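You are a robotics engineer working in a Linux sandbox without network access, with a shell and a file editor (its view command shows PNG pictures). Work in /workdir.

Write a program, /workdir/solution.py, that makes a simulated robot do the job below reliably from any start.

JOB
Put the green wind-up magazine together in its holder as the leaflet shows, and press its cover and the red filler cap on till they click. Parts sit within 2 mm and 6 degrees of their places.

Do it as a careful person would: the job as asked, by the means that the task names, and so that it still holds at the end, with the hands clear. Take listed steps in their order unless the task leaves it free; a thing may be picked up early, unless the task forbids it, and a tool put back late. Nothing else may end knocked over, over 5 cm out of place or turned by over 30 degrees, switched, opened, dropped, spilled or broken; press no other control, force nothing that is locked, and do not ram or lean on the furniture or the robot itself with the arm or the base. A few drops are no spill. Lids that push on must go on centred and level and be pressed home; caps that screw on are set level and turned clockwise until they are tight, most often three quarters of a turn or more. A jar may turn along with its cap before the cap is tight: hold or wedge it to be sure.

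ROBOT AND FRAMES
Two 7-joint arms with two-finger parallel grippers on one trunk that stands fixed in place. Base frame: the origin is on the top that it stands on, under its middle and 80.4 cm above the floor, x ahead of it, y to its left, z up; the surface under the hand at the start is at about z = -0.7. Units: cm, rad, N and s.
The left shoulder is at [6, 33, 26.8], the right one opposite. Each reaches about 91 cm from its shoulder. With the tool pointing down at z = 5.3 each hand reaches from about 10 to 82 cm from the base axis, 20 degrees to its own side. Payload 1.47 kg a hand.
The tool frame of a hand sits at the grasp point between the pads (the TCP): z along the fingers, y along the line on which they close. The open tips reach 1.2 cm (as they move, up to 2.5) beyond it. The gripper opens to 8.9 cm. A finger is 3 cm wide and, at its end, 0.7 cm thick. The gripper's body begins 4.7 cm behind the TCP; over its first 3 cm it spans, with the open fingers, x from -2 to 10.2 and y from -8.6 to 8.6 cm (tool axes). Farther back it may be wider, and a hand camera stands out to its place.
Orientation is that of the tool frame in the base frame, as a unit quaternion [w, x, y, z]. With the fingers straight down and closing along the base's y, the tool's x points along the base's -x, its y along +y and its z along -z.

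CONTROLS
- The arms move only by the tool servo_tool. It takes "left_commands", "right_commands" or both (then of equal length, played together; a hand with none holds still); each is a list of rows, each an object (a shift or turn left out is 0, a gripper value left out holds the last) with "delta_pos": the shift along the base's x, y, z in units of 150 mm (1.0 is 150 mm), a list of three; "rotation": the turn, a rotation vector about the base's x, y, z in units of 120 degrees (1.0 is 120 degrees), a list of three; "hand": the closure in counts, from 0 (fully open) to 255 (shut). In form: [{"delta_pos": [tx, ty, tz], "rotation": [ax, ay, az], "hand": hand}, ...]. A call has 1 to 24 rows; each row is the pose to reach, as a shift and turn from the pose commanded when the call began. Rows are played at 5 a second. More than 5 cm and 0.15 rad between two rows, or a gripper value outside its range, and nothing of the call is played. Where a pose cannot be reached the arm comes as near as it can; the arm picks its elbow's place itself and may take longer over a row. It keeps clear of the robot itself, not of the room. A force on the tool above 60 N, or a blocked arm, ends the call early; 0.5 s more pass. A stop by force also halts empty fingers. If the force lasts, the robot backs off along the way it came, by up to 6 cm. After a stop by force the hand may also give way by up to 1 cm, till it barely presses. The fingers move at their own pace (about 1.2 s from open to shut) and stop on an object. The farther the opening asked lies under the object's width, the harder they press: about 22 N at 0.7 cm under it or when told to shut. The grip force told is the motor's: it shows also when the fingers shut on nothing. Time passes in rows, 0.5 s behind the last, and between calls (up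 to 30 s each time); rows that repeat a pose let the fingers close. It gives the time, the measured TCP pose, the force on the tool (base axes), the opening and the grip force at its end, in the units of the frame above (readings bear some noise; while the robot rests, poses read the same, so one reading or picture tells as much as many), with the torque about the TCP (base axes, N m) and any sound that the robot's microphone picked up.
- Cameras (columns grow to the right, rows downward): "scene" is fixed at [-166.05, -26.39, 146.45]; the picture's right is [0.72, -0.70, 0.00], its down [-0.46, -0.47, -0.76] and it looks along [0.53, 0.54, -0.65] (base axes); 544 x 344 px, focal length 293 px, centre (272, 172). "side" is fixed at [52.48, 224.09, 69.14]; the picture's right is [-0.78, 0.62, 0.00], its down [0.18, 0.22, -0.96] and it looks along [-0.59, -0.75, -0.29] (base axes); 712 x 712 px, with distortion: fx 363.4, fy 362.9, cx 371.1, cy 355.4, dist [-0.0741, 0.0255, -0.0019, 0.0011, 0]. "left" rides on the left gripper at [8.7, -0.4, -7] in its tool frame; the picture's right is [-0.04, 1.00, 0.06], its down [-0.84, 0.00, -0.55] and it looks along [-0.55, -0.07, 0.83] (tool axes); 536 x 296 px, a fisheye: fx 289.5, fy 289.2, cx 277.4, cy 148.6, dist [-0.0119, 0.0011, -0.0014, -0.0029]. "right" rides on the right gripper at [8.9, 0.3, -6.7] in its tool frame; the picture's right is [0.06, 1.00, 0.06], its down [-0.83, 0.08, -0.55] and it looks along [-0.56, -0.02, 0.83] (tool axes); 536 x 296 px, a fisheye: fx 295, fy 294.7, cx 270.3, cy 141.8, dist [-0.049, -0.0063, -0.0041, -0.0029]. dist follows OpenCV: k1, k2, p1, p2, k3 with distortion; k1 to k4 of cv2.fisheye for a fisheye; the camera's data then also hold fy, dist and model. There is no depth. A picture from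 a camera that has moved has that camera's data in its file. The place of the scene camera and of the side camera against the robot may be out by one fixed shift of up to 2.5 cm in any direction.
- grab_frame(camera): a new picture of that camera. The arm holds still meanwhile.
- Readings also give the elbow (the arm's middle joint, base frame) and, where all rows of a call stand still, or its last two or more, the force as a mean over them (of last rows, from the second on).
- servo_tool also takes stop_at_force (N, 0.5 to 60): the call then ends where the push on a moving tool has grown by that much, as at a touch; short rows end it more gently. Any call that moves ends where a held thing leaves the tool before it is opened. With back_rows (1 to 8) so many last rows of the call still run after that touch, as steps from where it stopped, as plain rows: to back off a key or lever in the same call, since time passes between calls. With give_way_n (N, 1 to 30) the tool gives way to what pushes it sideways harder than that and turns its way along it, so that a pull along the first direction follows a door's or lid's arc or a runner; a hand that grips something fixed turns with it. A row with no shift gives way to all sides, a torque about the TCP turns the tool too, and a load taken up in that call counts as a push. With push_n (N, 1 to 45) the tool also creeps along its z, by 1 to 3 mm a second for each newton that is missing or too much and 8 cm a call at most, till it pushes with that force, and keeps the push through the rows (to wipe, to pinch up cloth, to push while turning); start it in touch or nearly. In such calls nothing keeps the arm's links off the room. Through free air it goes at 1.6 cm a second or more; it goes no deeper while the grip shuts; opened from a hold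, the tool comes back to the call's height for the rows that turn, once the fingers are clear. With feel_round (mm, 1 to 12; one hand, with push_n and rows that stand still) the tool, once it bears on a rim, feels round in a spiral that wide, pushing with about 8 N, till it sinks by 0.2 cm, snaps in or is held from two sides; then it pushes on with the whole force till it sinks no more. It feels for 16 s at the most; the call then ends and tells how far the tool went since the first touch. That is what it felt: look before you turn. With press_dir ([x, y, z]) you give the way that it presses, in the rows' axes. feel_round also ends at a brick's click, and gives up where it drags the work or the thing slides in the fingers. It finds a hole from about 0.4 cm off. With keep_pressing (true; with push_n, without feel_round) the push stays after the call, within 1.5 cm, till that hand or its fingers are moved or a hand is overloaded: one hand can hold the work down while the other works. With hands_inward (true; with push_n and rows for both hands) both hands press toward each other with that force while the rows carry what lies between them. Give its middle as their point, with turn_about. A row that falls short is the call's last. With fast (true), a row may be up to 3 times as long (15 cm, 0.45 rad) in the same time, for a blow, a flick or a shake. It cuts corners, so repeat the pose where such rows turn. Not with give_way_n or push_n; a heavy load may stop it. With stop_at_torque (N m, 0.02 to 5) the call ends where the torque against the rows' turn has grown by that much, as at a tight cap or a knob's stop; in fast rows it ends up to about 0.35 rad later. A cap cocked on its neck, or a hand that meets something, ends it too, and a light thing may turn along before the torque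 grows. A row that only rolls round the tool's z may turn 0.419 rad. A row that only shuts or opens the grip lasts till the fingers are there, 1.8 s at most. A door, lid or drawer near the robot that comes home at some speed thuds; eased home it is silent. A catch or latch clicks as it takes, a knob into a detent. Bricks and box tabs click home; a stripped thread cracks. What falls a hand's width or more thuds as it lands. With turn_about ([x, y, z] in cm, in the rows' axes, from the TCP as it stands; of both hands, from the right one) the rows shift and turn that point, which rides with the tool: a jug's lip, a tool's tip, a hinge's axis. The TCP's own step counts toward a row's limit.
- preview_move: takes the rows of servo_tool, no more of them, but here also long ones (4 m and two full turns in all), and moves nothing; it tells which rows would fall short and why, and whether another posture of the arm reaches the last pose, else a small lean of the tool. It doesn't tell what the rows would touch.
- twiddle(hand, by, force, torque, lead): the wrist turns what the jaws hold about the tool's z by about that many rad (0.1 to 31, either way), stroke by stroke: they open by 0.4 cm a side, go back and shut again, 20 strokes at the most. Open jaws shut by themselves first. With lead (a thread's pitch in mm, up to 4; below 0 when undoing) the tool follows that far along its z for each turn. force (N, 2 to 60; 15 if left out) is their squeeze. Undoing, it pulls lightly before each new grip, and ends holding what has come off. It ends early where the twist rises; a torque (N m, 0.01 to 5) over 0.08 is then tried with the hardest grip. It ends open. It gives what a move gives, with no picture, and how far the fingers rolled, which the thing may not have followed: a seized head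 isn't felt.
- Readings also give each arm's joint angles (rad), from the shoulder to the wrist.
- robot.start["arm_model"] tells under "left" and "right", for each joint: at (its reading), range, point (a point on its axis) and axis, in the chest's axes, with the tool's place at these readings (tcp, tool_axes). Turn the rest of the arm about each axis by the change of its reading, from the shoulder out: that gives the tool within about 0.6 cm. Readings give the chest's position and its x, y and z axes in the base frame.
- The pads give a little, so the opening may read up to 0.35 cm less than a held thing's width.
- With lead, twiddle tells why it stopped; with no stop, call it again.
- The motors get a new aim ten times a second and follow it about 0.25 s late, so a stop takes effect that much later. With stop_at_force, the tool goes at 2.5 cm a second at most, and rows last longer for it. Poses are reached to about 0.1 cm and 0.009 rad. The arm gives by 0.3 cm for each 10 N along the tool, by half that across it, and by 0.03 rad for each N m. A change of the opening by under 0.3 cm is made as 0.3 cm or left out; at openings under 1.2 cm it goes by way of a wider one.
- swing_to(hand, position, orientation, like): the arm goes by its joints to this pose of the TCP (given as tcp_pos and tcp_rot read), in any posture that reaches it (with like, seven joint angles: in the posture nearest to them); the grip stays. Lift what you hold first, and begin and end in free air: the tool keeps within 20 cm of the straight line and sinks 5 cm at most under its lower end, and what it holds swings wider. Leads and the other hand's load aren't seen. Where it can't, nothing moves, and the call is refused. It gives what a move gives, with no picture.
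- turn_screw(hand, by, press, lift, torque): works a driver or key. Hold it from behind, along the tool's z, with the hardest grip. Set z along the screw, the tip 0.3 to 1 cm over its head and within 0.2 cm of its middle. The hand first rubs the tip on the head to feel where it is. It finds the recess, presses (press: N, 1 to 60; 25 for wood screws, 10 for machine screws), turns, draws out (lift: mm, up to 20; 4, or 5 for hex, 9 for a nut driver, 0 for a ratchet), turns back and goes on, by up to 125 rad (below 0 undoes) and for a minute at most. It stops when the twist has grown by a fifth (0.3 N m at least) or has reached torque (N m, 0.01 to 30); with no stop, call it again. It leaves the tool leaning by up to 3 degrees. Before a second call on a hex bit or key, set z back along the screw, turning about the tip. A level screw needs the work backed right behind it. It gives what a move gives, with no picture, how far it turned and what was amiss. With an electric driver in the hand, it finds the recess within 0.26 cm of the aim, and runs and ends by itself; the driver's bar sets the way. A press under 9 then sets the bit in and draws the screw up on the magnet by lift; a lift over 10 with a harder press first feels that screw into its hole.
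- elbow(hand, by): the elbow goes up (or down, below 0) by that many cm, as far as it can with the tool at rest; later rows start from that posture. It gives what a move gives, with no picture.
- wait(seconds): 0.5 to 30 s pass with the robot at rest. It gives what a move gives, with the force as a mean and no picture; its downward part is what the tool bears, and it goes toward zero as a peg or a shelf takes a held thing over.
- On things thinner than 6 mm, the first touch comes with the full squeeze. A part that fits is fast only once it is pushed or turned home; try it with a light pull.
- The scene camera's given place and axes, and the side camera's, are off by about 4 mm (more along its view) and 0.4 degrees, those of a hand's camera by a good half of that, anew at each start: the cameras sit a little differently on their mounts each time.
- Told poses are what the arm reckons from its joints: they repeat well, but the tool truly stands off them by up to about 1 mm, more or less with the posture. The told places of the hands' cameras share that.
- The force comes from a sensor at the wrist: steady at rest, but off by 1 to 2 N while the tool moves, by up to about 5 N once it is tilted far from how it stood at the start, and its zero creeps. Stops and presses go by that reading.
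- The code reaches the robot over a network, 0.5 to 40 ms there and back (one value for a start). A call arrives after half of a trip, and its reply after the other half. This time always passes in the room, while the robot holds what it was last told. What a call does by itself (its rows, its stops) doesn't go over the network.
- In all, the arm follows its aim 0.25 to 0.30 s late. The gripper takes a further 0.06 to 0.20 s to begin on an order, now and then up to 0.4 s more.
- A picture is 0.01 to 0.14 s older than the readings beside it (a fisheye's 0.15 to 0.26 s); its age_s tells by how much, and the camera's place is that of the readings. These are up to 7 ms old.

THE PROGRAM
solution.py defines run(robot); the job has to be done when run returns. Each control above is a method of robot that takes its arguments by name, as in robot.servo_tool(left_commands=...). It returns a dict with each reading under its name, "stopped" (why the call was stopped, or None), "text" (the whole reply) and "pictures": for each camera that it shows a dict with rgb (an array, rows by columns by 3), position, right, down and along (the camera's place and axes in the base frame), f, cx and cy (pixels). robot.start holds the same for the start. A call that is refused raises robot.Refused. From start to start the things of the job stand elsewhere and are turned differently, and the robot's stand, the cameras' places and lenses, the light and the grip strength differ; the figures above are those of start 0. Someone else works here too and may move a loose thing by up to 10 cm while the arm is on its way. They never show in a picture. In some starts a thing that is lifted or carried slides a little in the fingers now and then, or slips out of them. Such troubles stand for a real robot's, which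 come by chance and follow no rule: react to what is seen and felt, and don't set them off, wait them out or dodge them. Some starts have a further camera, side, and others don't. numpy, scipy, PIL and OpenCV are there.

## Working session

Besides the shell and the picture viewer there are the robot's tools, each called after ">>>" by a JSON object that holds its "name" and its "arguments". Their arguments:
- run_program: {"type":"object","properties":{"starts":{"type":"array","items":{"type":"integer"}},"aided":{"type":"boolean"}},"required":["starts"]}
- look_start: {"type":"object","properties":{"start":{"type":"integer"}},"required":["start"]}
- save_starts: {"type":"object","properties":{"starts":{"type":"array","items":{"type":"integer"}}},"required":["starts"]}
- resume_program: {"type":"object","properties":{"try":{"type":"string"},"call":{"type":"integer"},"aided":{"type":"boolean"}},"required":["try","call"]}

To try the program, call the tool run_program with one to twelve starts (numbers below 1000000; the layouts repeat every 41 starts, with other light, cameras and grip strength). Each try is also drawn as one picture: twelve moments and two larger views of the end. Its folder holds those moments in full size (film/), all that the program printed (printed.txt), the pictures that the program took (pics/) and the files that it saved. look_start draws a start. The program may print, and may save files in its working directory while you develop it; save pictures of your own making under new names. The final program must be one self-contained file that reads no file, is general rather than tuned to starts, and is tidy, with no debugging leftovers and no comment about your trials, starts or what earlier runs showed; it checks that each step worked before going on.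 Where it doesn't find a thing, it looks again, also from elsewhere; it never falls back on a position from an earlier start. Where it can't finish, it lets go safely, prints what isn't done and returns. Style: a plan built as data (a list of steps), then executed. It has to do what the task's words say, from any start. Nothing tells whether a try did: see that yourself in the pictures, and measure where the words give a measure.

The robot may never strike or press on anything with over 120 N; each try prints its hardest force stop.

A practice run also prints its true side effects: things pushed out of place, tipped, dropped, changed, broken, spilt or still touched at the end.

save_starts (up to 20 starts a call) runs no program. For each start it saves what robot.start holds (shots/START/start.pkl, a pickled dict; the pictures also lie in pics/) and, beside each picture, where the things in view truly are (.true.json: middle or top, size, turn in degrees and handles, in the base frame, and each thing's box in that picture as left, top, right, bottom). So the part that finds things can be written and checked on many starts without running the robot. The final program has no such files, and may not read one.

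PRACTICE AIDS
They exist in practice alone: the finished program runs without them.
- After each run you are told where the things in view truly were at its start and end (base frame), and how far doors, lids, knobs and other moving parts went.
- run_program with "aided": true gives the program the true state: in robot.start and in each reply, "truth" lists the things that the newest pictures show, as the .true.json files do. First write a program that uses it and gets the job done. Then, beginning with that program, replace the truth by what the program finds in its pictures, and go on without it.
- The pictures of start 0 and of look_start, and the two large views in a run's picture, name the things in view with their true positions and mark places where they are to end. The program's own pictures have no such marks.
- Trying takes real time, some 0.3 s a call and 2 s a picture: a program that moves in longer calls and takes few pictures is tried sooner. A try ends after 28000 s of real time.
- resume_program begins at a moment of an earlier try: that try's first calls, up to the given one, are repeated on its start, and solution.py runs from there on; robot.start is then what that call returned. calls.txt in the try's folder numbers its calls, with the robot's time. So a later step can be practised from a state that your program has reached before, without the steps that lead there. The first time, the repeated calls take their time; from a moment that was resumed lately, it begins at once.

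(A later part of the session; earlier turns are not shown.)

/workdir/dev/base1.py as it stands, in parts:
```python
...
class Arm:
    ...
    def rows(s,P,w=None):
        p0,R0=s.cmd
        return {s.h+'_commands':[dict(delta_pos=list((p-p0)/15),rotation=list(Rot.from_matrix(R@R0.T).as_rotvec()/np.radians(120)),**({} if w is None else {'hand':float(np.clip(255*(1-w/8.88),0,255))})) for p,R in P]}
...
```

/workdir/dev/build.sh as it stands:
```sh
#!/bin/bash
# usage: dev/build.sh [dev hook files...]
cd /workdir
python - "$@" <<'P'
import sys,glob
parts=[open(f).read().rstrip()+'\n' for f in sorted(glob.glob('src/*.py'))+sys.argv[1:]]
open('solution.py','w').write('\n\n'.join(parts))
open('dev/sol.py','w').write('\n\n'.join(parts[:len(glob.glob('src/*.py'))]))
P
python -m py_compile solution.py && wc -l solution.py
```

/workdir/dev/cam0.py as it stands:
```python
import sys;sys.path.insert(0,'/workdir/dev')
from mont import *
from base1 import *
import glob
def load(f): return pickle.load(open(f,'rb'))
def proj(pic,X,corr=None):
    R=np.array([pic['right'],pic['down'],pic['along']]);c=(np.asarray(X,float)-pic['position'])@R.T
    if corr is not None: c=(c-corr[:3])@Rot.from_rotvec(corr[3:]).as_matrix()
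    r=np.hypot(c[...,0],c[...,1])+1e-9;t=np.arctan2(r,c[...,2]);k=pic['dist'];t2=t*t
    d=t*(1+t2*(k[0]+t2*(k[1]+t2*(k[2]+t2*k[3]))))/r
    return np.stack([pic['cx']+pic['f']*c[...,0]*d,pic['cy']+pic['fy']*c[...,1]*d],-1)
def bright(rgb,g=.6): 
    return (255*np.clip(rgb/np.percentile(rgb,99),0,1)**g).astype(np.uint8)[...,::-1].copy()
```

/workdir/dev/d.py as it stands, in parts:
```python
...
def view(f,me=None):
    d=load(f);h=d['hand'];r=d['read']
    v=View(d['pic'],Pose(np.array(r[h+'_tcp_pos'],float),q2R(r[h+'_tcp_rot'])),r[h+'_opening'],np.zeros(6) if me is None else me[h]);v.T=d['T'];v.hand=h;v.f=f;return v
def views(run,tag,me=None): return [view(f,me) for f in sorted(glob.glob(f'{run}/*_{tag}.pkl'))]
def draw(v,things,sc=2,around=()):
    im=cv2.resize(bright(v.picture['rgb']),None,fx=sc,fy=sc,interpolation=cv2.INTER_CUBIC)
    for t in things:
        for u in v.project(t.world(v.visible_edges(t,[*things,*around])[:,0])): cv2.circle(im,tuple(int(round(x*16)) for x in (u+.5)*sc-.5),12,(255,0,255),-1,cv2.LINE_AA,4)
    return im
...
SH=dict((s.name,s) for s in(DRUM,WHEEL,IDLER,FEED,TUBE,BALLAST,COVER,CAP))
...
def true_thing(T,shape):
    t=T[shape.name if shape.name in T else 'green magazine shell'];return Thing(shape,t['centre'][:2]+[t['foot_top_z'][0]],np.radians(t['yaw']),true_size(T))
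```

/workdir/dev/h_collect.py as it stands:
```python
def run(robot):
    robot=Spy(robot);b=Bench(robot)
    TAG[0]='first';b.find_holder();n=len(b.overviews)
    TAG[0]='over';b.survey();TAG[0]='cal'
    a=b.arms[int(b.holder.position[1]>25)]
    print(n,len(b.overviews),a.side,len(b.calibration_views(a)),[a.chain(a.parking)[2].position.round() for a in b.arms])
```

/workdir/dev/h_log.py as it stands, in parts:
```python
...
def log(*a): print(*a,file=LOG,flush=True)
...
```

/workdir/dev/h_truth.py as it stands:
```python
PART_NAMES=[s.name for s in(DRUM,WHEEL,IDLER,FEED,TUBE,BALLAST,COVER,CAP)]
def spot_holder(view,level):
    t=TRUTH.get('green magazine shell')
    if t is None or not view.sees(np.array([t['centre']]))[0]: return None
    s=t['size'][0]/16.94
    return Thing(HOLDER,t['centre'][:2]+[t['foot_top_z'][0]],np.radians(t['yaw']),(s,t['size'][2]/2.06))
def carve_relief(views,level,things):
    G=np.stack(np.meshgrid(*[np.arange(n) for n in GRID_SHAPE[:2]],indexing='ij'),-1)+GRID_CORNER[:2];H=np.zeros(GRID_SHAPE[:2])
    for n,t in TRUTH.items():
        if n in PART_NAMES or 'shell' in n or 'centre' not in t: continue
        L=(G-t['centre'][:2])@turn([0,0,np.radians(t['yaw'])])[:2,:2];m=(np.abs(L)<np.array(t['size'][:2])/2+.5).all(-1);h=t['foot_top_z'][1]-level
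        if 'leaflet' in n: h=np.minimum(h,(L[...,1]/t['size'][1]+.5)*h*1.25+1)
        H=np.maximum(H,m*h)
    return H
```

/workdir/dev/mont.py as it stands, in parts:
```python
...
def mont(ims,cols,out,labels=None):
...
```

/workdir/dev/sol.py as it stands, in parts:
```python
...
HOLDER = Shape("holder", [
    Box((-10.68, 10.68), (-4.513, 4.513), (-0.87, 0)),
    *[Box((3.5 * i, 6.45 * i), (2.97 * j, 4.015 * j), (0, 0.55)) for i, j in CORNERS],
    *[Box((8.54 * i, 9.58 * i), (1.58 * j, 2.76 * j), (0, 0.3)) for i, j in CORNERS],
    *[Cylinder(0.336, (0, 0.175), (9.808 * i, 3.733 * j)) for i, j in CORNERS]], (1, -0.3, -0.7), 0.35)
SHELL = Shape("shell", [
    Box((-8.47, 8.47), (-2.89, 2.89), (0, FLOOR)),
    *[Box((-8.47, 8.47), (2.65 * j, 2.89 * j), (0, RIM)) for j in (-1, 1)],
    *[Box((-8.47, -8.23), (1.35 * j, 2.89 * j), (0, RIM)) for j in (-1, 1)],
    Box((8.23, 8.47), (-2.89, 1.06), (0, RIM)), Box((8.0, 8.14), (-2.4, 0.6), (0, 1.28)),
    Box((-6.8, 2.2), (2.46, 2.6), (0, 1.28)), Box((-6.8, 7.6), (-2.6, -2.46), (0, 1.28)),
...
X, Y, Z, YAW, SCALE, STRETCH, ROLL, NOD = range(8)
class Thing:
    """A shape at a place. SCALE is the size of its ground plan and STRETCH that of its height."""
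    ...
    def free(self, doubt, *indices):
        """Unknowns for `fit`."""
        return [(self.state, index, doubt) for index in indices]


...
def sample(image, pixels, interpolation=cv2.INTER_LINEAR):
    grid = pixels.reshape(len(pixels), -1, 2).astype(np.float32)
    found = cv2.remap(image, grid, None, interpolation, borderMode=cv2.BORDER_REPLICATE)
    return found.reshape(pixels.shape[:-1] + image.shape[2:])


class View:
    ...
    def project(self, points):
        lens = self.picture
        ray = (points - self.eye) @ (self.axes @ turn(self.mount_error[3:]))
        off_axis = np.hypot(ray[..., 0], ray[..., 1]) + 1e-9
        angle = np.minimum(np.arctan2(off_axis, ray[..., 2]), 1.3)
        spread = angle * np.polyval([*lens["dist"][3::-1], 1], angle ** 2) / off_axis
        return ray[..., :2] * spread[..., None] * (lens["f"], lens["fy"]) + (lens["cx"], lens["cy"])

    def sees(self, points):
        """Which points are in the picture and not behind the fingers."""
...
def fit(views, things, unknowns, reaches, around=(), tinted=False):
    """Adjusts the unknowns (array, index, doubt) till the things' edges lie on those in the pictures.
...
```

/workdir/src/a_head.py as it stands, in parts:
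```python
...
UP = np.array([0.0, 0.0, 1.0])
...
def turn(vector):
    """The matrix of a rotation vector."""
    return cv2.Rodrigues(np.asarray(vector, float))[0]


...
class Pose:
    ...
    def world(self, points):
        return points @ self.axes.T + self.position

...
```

View /workdir/dev/a.png

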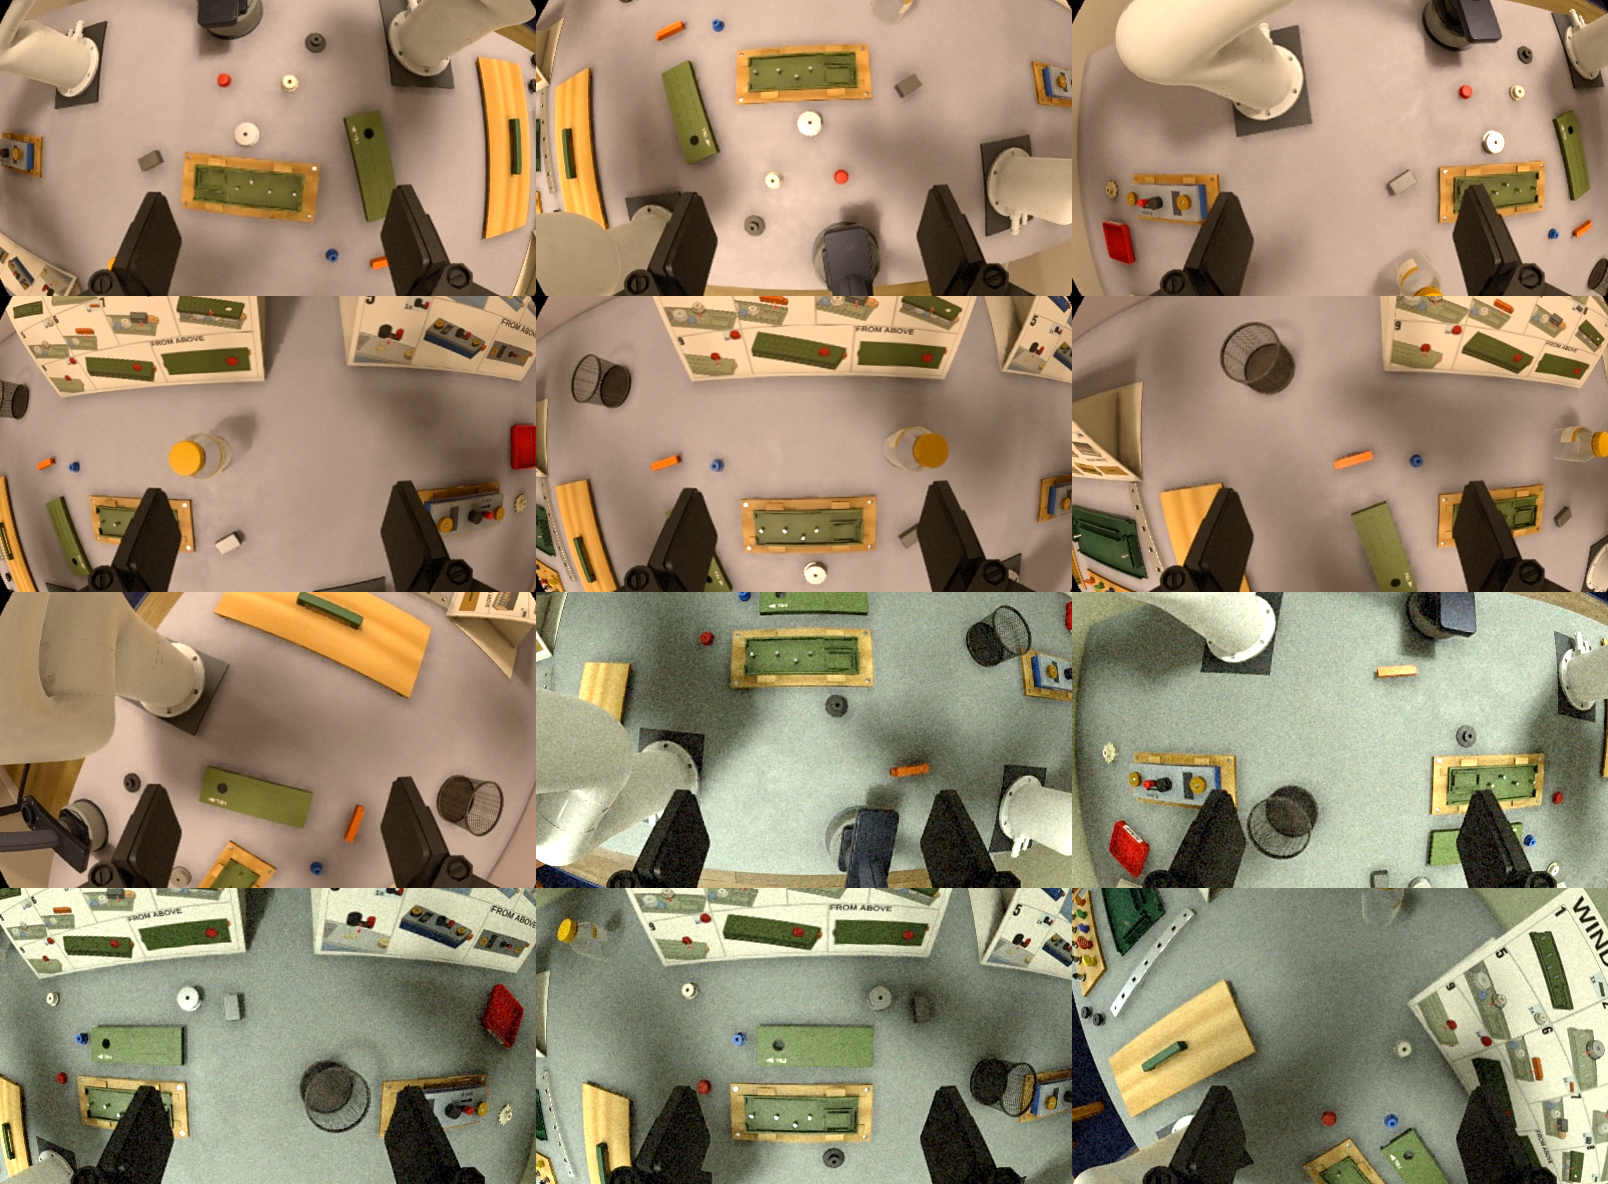

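```bash
cd /workdir && cat > src/g_find.py <<'E'
# ---------------------------------------------------------------- finding things

def ground_grid(centre, half, cell, height):
    """Points of a level square, x along the first index."""
    steps = np.arange(-half, half + cell / 2, cell)
    return np.stack(np.meshgrid(centre[0] + steps, centre[1] + steps, [height], indexing="ij"), -1)[:, :, 0]


def rectified(view, grid):
    """The log colours that the view shows at the grid's points, and which of them it sees."""
    seen = view.sees(grid.reshape(-1, 3)).reshape(grid.shape[:-1])
    return np.log(sample(view.image, view.project(grid)) + 0.03), seen


def frame_kernel(yaw, cell, outer, inner=(0, 0)):
    """Averages over a turned rectangle, less an inner one; both are given by their half sides."""
    points = np.abs(ground_grid((0, 0), cell * np.ceil(np.hypot(*outer) / cell), cell, 0) @ turn(yaw * UP))[..., :2]
    inside = np.all(points < outer, axis=-1) & ~np.all(points < inner, axis=-1)
    return (inside / inside.sum()).astype(np.float32)


def in_holder(holder):
    shell = Thing(SHELL, holder.position)
    shell.state = holder.state
    return shell


def spot_holder(view, level):
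    """Looks for a green oblong in a frame of wood."""
    cell = 0.4
    grid = ground_grid(view.eye, 36, cell, level + 1.2)
    colours, seen = rectified(view, grid)
    colours = (colours - np.median(colours[seen], axis=0)) * seen[..., None]
    wood = np.minimum(colours @ (4, -4, 0), colours @ (0, 2.5, -2.5)).clip(0, 1)
    green = np.minimum(colours @ (-8, 8, 0), colours @ (0, 4, -4)).clip(0, 1)
    best, holder = 0.3, None
    for yaw in np.radians(np.arange(-180, 0, 3)):
        score = np.minimum(cv2.filter2D(wood, -1, frame_kernel(yaw, cell, (10.6, 4.4), (8.7, 3.1))),
                           cv2.filter2D(green - wood, -1, frame_kernel(yaw, cell, (8.3, 2.8))))
        if score.max() > best:
            best, holder = score.max(), Thing(HOLDER, grid.reshape(-1, 3)[score.argmax()] - 0.3 * UP, yaw)
    if holder:
        fit([view], [holder, in_holder(holder)], holder.free(2, X, Y) + holder.free(0.1, YAW, SCALE),
            (8, 6, 4, 3), tinted=True)
    spot_holder.best = best
    return holder


def calibrate(views, holder):
    """Fits the holder's place and size together with the error in the camera's mounting."""
    things, error = [holder, in_holder(holder)], views[0].mount_error
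    unknowns = holder.free(1, X, Y, Z) + holder.free(0.05, YAW, SCALE)
    unknowns += [(error, index, 0.3 if index < 3 else 0.006) for index in range(6)]
    fit(views, things, unknowns, (18, 14, 10, 7, 5, 3), tinted=True)
    unknowns += holder.free(0.05, STRETCH)
    fit(views, things, unknowns, (3, 2), tinted=True)
    return fit(views, things, unknowns, (3, 2, 2, 1.5, 1.5))
E
dev/build.sh dev/h_log.py dev/h_truth.py dev/h_collect.py
cat > dev/t9.py <<'E'
from d import *
ims=[]
for run in sorted(glob.glob('runs/009*')+glob.glob('runs/010*')):
    me={h:np.zeros(6) for h in('left','right')}
    C=views(run,'cal',me)
    if not C: continue
    t0=time.time()
    for v in views(run,'first',me):
        h=spot_holder(v,-.5)
        if h: break
    tr=true_thing(C[-1].T,HOLDER);e0=(h.state-tr.state)[:5];t1=time.time()
    q=calibrate(C,h);t2=time.time()
    print(run[5:],'%.2f'%spot_holder.best,e0.round(2),'| %.2f'%q,(h.state-tr.state)[:6],C[0].mount_error,'%.1f %.1f'%(t1-t0,t2-t1))
    pickle.dump((h.state,me),open(run+'/calib.p','wb'))
    if run[-2:] in('t3','t9','27'): ims+=[draw(v,[h,in_holder(h)],1.8) for v in(C[0],C[3])]
mont(ims,2,'dev/a.png')
E
python dev/t9.py
```

```text
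869 solution.py
009_start0 0.53 [-0.07 -0.23  0.1   0.01 -0.01] | 0.56 [0.009 0.031 0.015 0.011 0.037 0.014] [ 0.074 -0.099 -0.924 -0.004  0.002 -0.006] 0.3 0.9Traceback (most recent call last):
  File "/workdir/dev/t9.py", line 11, in <module>
    tr=true_thing(C[-1].T,HOLDER);e0=(h.state-tr.state)[:5];t1=time.time()
                                      ^^^^^^^
AttributeError: 'NoneType' object has no attribute 'state'
```

View /workdir/dev/a.png

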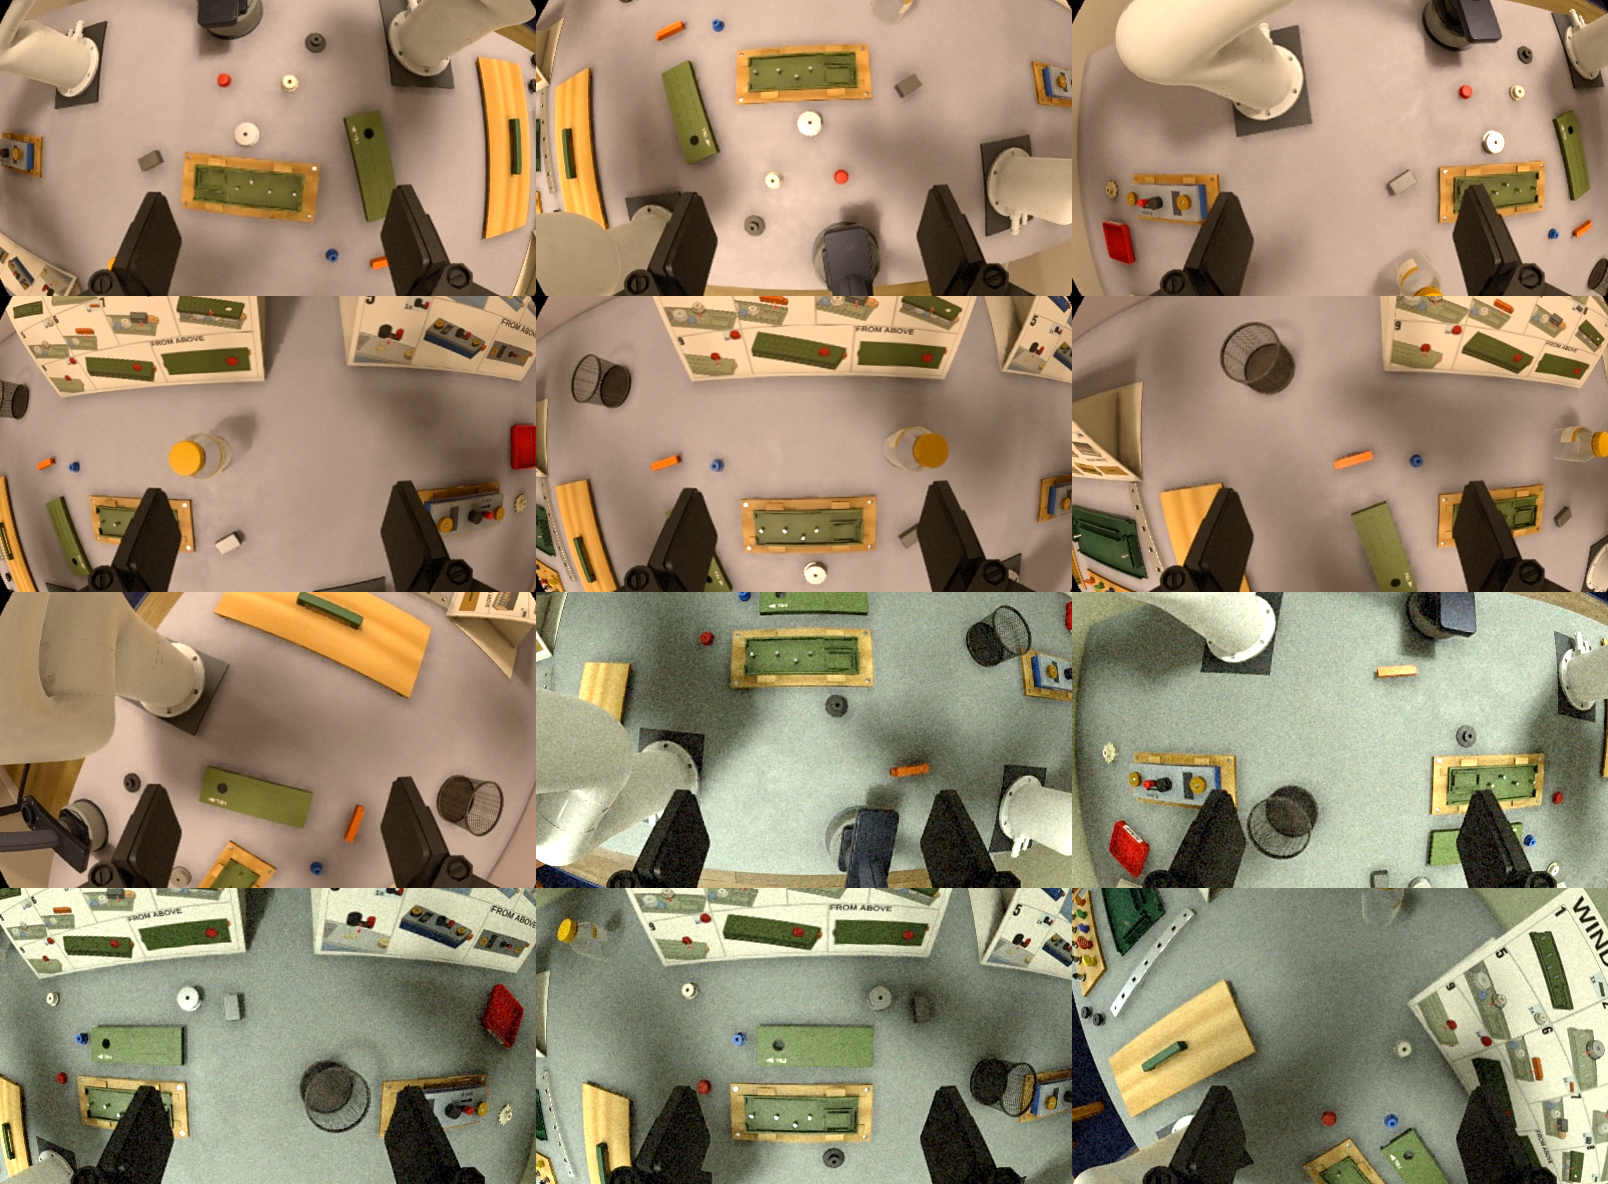

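```bash
cd /workdir && cat > dev/t10.py <<'E'
from d import *
print('run       bench(r-g,g-b)|wood|shell|'+'|'.join(n.split()[-2][:6] for n in SH))
for run in sorted(glob.glob('runs/009*')+glob.glob('runs/010*')):
    V=views(run,'first')+views(run,'over')
    if len(V)<4: continue
    T=V[-1].T;h=true_thing(T,HOLDER);rows={}
    pts={'wood':h.world(np.array([[x,y,0] for x in(-2,0,2) for y in(-3.8,3.8)])),'shell':h.world(np.array([[x,y,.25] for x in(-5,-2,0) for y in(1,1.6)]))}
    for n,s in SH.items():
        t=true_thing(T,s);r=min(s.solids[0].high[1]*.7,1.2);pts[n]=t.world(np.array([[r*np.cos(a),r*np.sin(a),s.top] for a in range(6)]))
    B=[]
    for v in V:
        c,seen=rectified(v,ground_grid(v.eye,36,1,0));b=np.median(c[seen]@[[1,0,1/3],[-1,1,1/3],[0,-1,1/3]],0);B.append(b)
        for n,P in pts.items():
            if v.sees(P).all(): rows.setdefault(n,[]).append(np.median(rectified(v,P)[0]@[[1,0,1/3],[-1,1,1/3],[0,-1,1/3]],0)-b)
    print(run[14:].ljust(2),'%3d%4d'%tuple(100*np.median(B,0)[:2]),''.join('|%3d%4d%4d'%tuple(100*np.median(rows[n],0)) if n in rows else '|'+' '*11 for n in pts))
E
python dev/t10.py
```

```text
run       bench(r-g,g-b)|wood|shell|spring|windin|idler|feed|feed|ballas|magazi|filler
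0   13  15 | 25  31 -18| -7  39 -54|  1   3 -32|  3   1 -66|-32 -39 -60|  2   7  -4| 73  59 -31|  0   0 -35| -8  37 -46|100 -22 -39
27  13  10 | 24  28 -20| -3  25 -53|  3  -5  31|  9   1-105|-38 -45 -55|  2   0  55| 65  47 -15|  4   0 -43| -4  31 -36| 86 -11 -42
1   22  22 |  8  57  -8|-21  42 -43| -7   7 -32| -2   7-106|-21 -38 -27| -5  15 -28| 31  65  -6|-11   2  20|-21  39 -27| 80  68 -69
2    8  26 | 24  57 -10| -7  36 -37|  2  -3  44| 10   4-108|-29 -65 -56|  3   8  31| 60 142 -52|  3  -4   4|-10  59 -58| 98  61 -74
29  27  12 | 14  68 -24|-20  54 -58| -6   3   5|  0   6 -60|-13 -30 -23| -4  10  24| 56 159 -52| -7   4 -16|-20  51 -38| 46  14  -7
3   -5  17 | 24  48  21|-11  44 -28|  2   2  10|  5  -1 -68|-33 -59 -26|  4   3  51| 63 115 -26|  6   8 -63| -9  33 -10|133  29-113
31  22  21 | 18  33 -35|-11  33 -71| -5  -5  17|  8   9-133|-26 -39 -19| -3   0  21| 56  38 -52| -5  -7  -8|-12  35 -69| 64  -9 -14
4   19  21 | 15  33 -24|-10  25 -55|  0  -5 -12|  5   0-130|-17 -46 -40|  0   1   2| 51 104 -44|  0  -9 -29|-11  33 -56| 70  27 -55
5   17  13 | 31  47  -5| -6  53 -51|  4   3   0|  8   1 -78|-22 -30 -15|  5   7  37| 72  48 -13|  4   0 -35| -8  71 -57| 91 -13 -38
6   12  25 | 19  34  -3|-10  31 -36|  0  -4  -8|  1  -3 -62|-32 -50 -49| -1  -1  61| 63 100 -58|  2   2 -65|-12  37 -40|131  26-143
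7   20   7 | 16  18 -11|-10  24 -49| -4  -2  17|  0   0 -92|-34 -38 -50| -5   0  27| 51  34 -13|  0   2 -71|-11  25 -46| 80 -14 -72
8   18  31 | 23  36 -22| -8  26 -55|  0  -7  -4|  4  -2 -86|-12 -36 -24|  2  -1  11| 65 140 -71|  0 -14  19| -8  21 -38| 69   5 -29
9   20  17 | 23  74 -22|-11  71 -56| -2   3  58|  7  11 -93|-19 -37 -48|  1  12  35| 71 136 -56|  3  18 -51|-13  78 -69|100  38 -41
```

```bash
cd /workdir && python - <<'E'
g=open('src/g_find.py').read()
i=g.index('    wood = np.min');j=g.index('        if score.max()')
g=g[:i]+'''    red, yellow = (colours @ (1, -1, 0)).clip(-0.3, 0.35), (colours @ (0.3, 0.7, -1)).clip(0, 0.3)
    best, holder = 0.11, None
    for yaw in np.radians(np.arange(-180, 0, 3)):
        inside, frame = frame_kernel(yaw, cell, (8.3, 2.8)), frame_kernel(yaw, cell, (10.6, 4.4), (8.7, 3.1))
        outside = frame_kernel(yaw, cell, (12.5, 6.2), (11.3, 5.0))
        score = np.minimum(cv2.filter2D(red, -1, frame) - cv2.filter2D(red, -1, inside),
                           1.5 * (cv2.filter2D(yellow, -1, inside) - cv2.filter2D(yellow, -1, outside)))
        score *= cv2.filter2D(yellow, -1, frame) > 0.14
'''+g[j:]
open('src/g_find.py','w').write(g)
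t=open('dev/t9.py').read()
t=t.replace("q=calibrate(C,h)","q=calibrate(C+[v for v in views(run,'over',me) if v.hand==C[0].hand][:1],h)")
open('dev/t9.py','w').write(t)
E
dev/build.sh dev/h_log.py dev/h_truth.py dev/h_collect.py; python dev/t9.py
```

```text
871 solution.py
009_start0 0.30 [-0.07 -0.23  0.1   0.01 -0.01] | 0.54 [ 0.009  0.03   0.012  0.012  0.003 -0.016] [ 0.06  -0.089 -0.286 -0.004  0.003 -0.007] 0.6 1.2
009_start27 0.22 [-0.2  -0.41  0.3  -0.01  0.  ] | 0.59 [ 0.036 -0.046  0.007 -0.007  0.002 -0.035] [-0.028  0.031  0.112 -0.006  0.008  0.   ] 0.6 1.4
010_start1 0.26 [-0.28 -0.33 -0.1  -0.    0.01] | 0.57 [-0.009  0.011  0.08  -0.002 -0.    -0.02 ] [ 0.032  0.31   0.433 -0.     0.007 -0.002] 0.5 1.4
010_start2 0.27 [ 0.23  0.48 -0.3  -0.    0.  ] | 0.47 [ 0.05   0.047 -0.103 -0.     0.003  0.001] [ 0.252  0.05   0.386  0.001 -0.003 -0.   ] 0.6 1.4
010_start29 0.29 [-0.06  0.33  0.1   0.   -0.05] | 0.52 [ 0.041  0.036 -0.076 -0.002 -0.002 -0.012] [-0.164 -0.13  -0.369 -0.004 -0.001  0.003] 0.6 1.4
010_start3 0.37 [-0.19  0.08 -0.5  -0.    0.02] | 0.64 [-0.009  0.024  0.003  0.002 -0.006 -0.029] [-0.103  0.414  0.096  0.004  0.003 -0.001] 0.6 1.4
010_start31 0.22 [ 0.06 -0.1   0.5  -0.    0.  ] | 0.53 [ 0.03   0.069  0.077 -0.    -0.003 -0.067] [-0.014 -0.043 -0.045 -0.004  0.003 -0.004] 0.6 1.4
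010_start4 0.25 [-0.64 -0.08  0.3   0.01 -0.02] | 0.60 [-0.044  0.043 -0.058  0.011  0.005 -0.02 ] [ 0.131  0.505  0.103 -0.001  0.001 -0.001] 0.6 1.4
010_start6 0.26 [-0.07 -0.13  0.2   0.    0.01] | 0.57 [-0.009  0.072  0.01  -0.005 -0.001 -0.038] [ 0.113  0.016  0.365 -0.004  0.003  0.002] 0.6 1.4
010_start7 0.22 [-0.42 -0.27 -0.2   0.   -0.  ] | 0.56 [ 0.037  0.073 -0.102  0.006  0.009 -0.027] [ 0.015 -0.023  0.161  0.001  0.     0.005] 0.6 1.3
010_start8 0.26 [-0.09 -0.44 -0.2  -0.   -0.01] | 0.58 [ 0.023  0.056 -0.074 -0.005  0.006 -0.016] [ 0.322  0.308 -0.455  0.004  0.001  0.001] 0.6 1.4
010_start9 0.35 [-0.33 -0.32 -0.    0.   -0.01] | 0.62 [-0.025 -0.002 -0.031  0.002 -0.001 -0.03 ] [ 0.383  0.187  0.034 -0.003 -0.002  0.   ] 0.6 1.4
```

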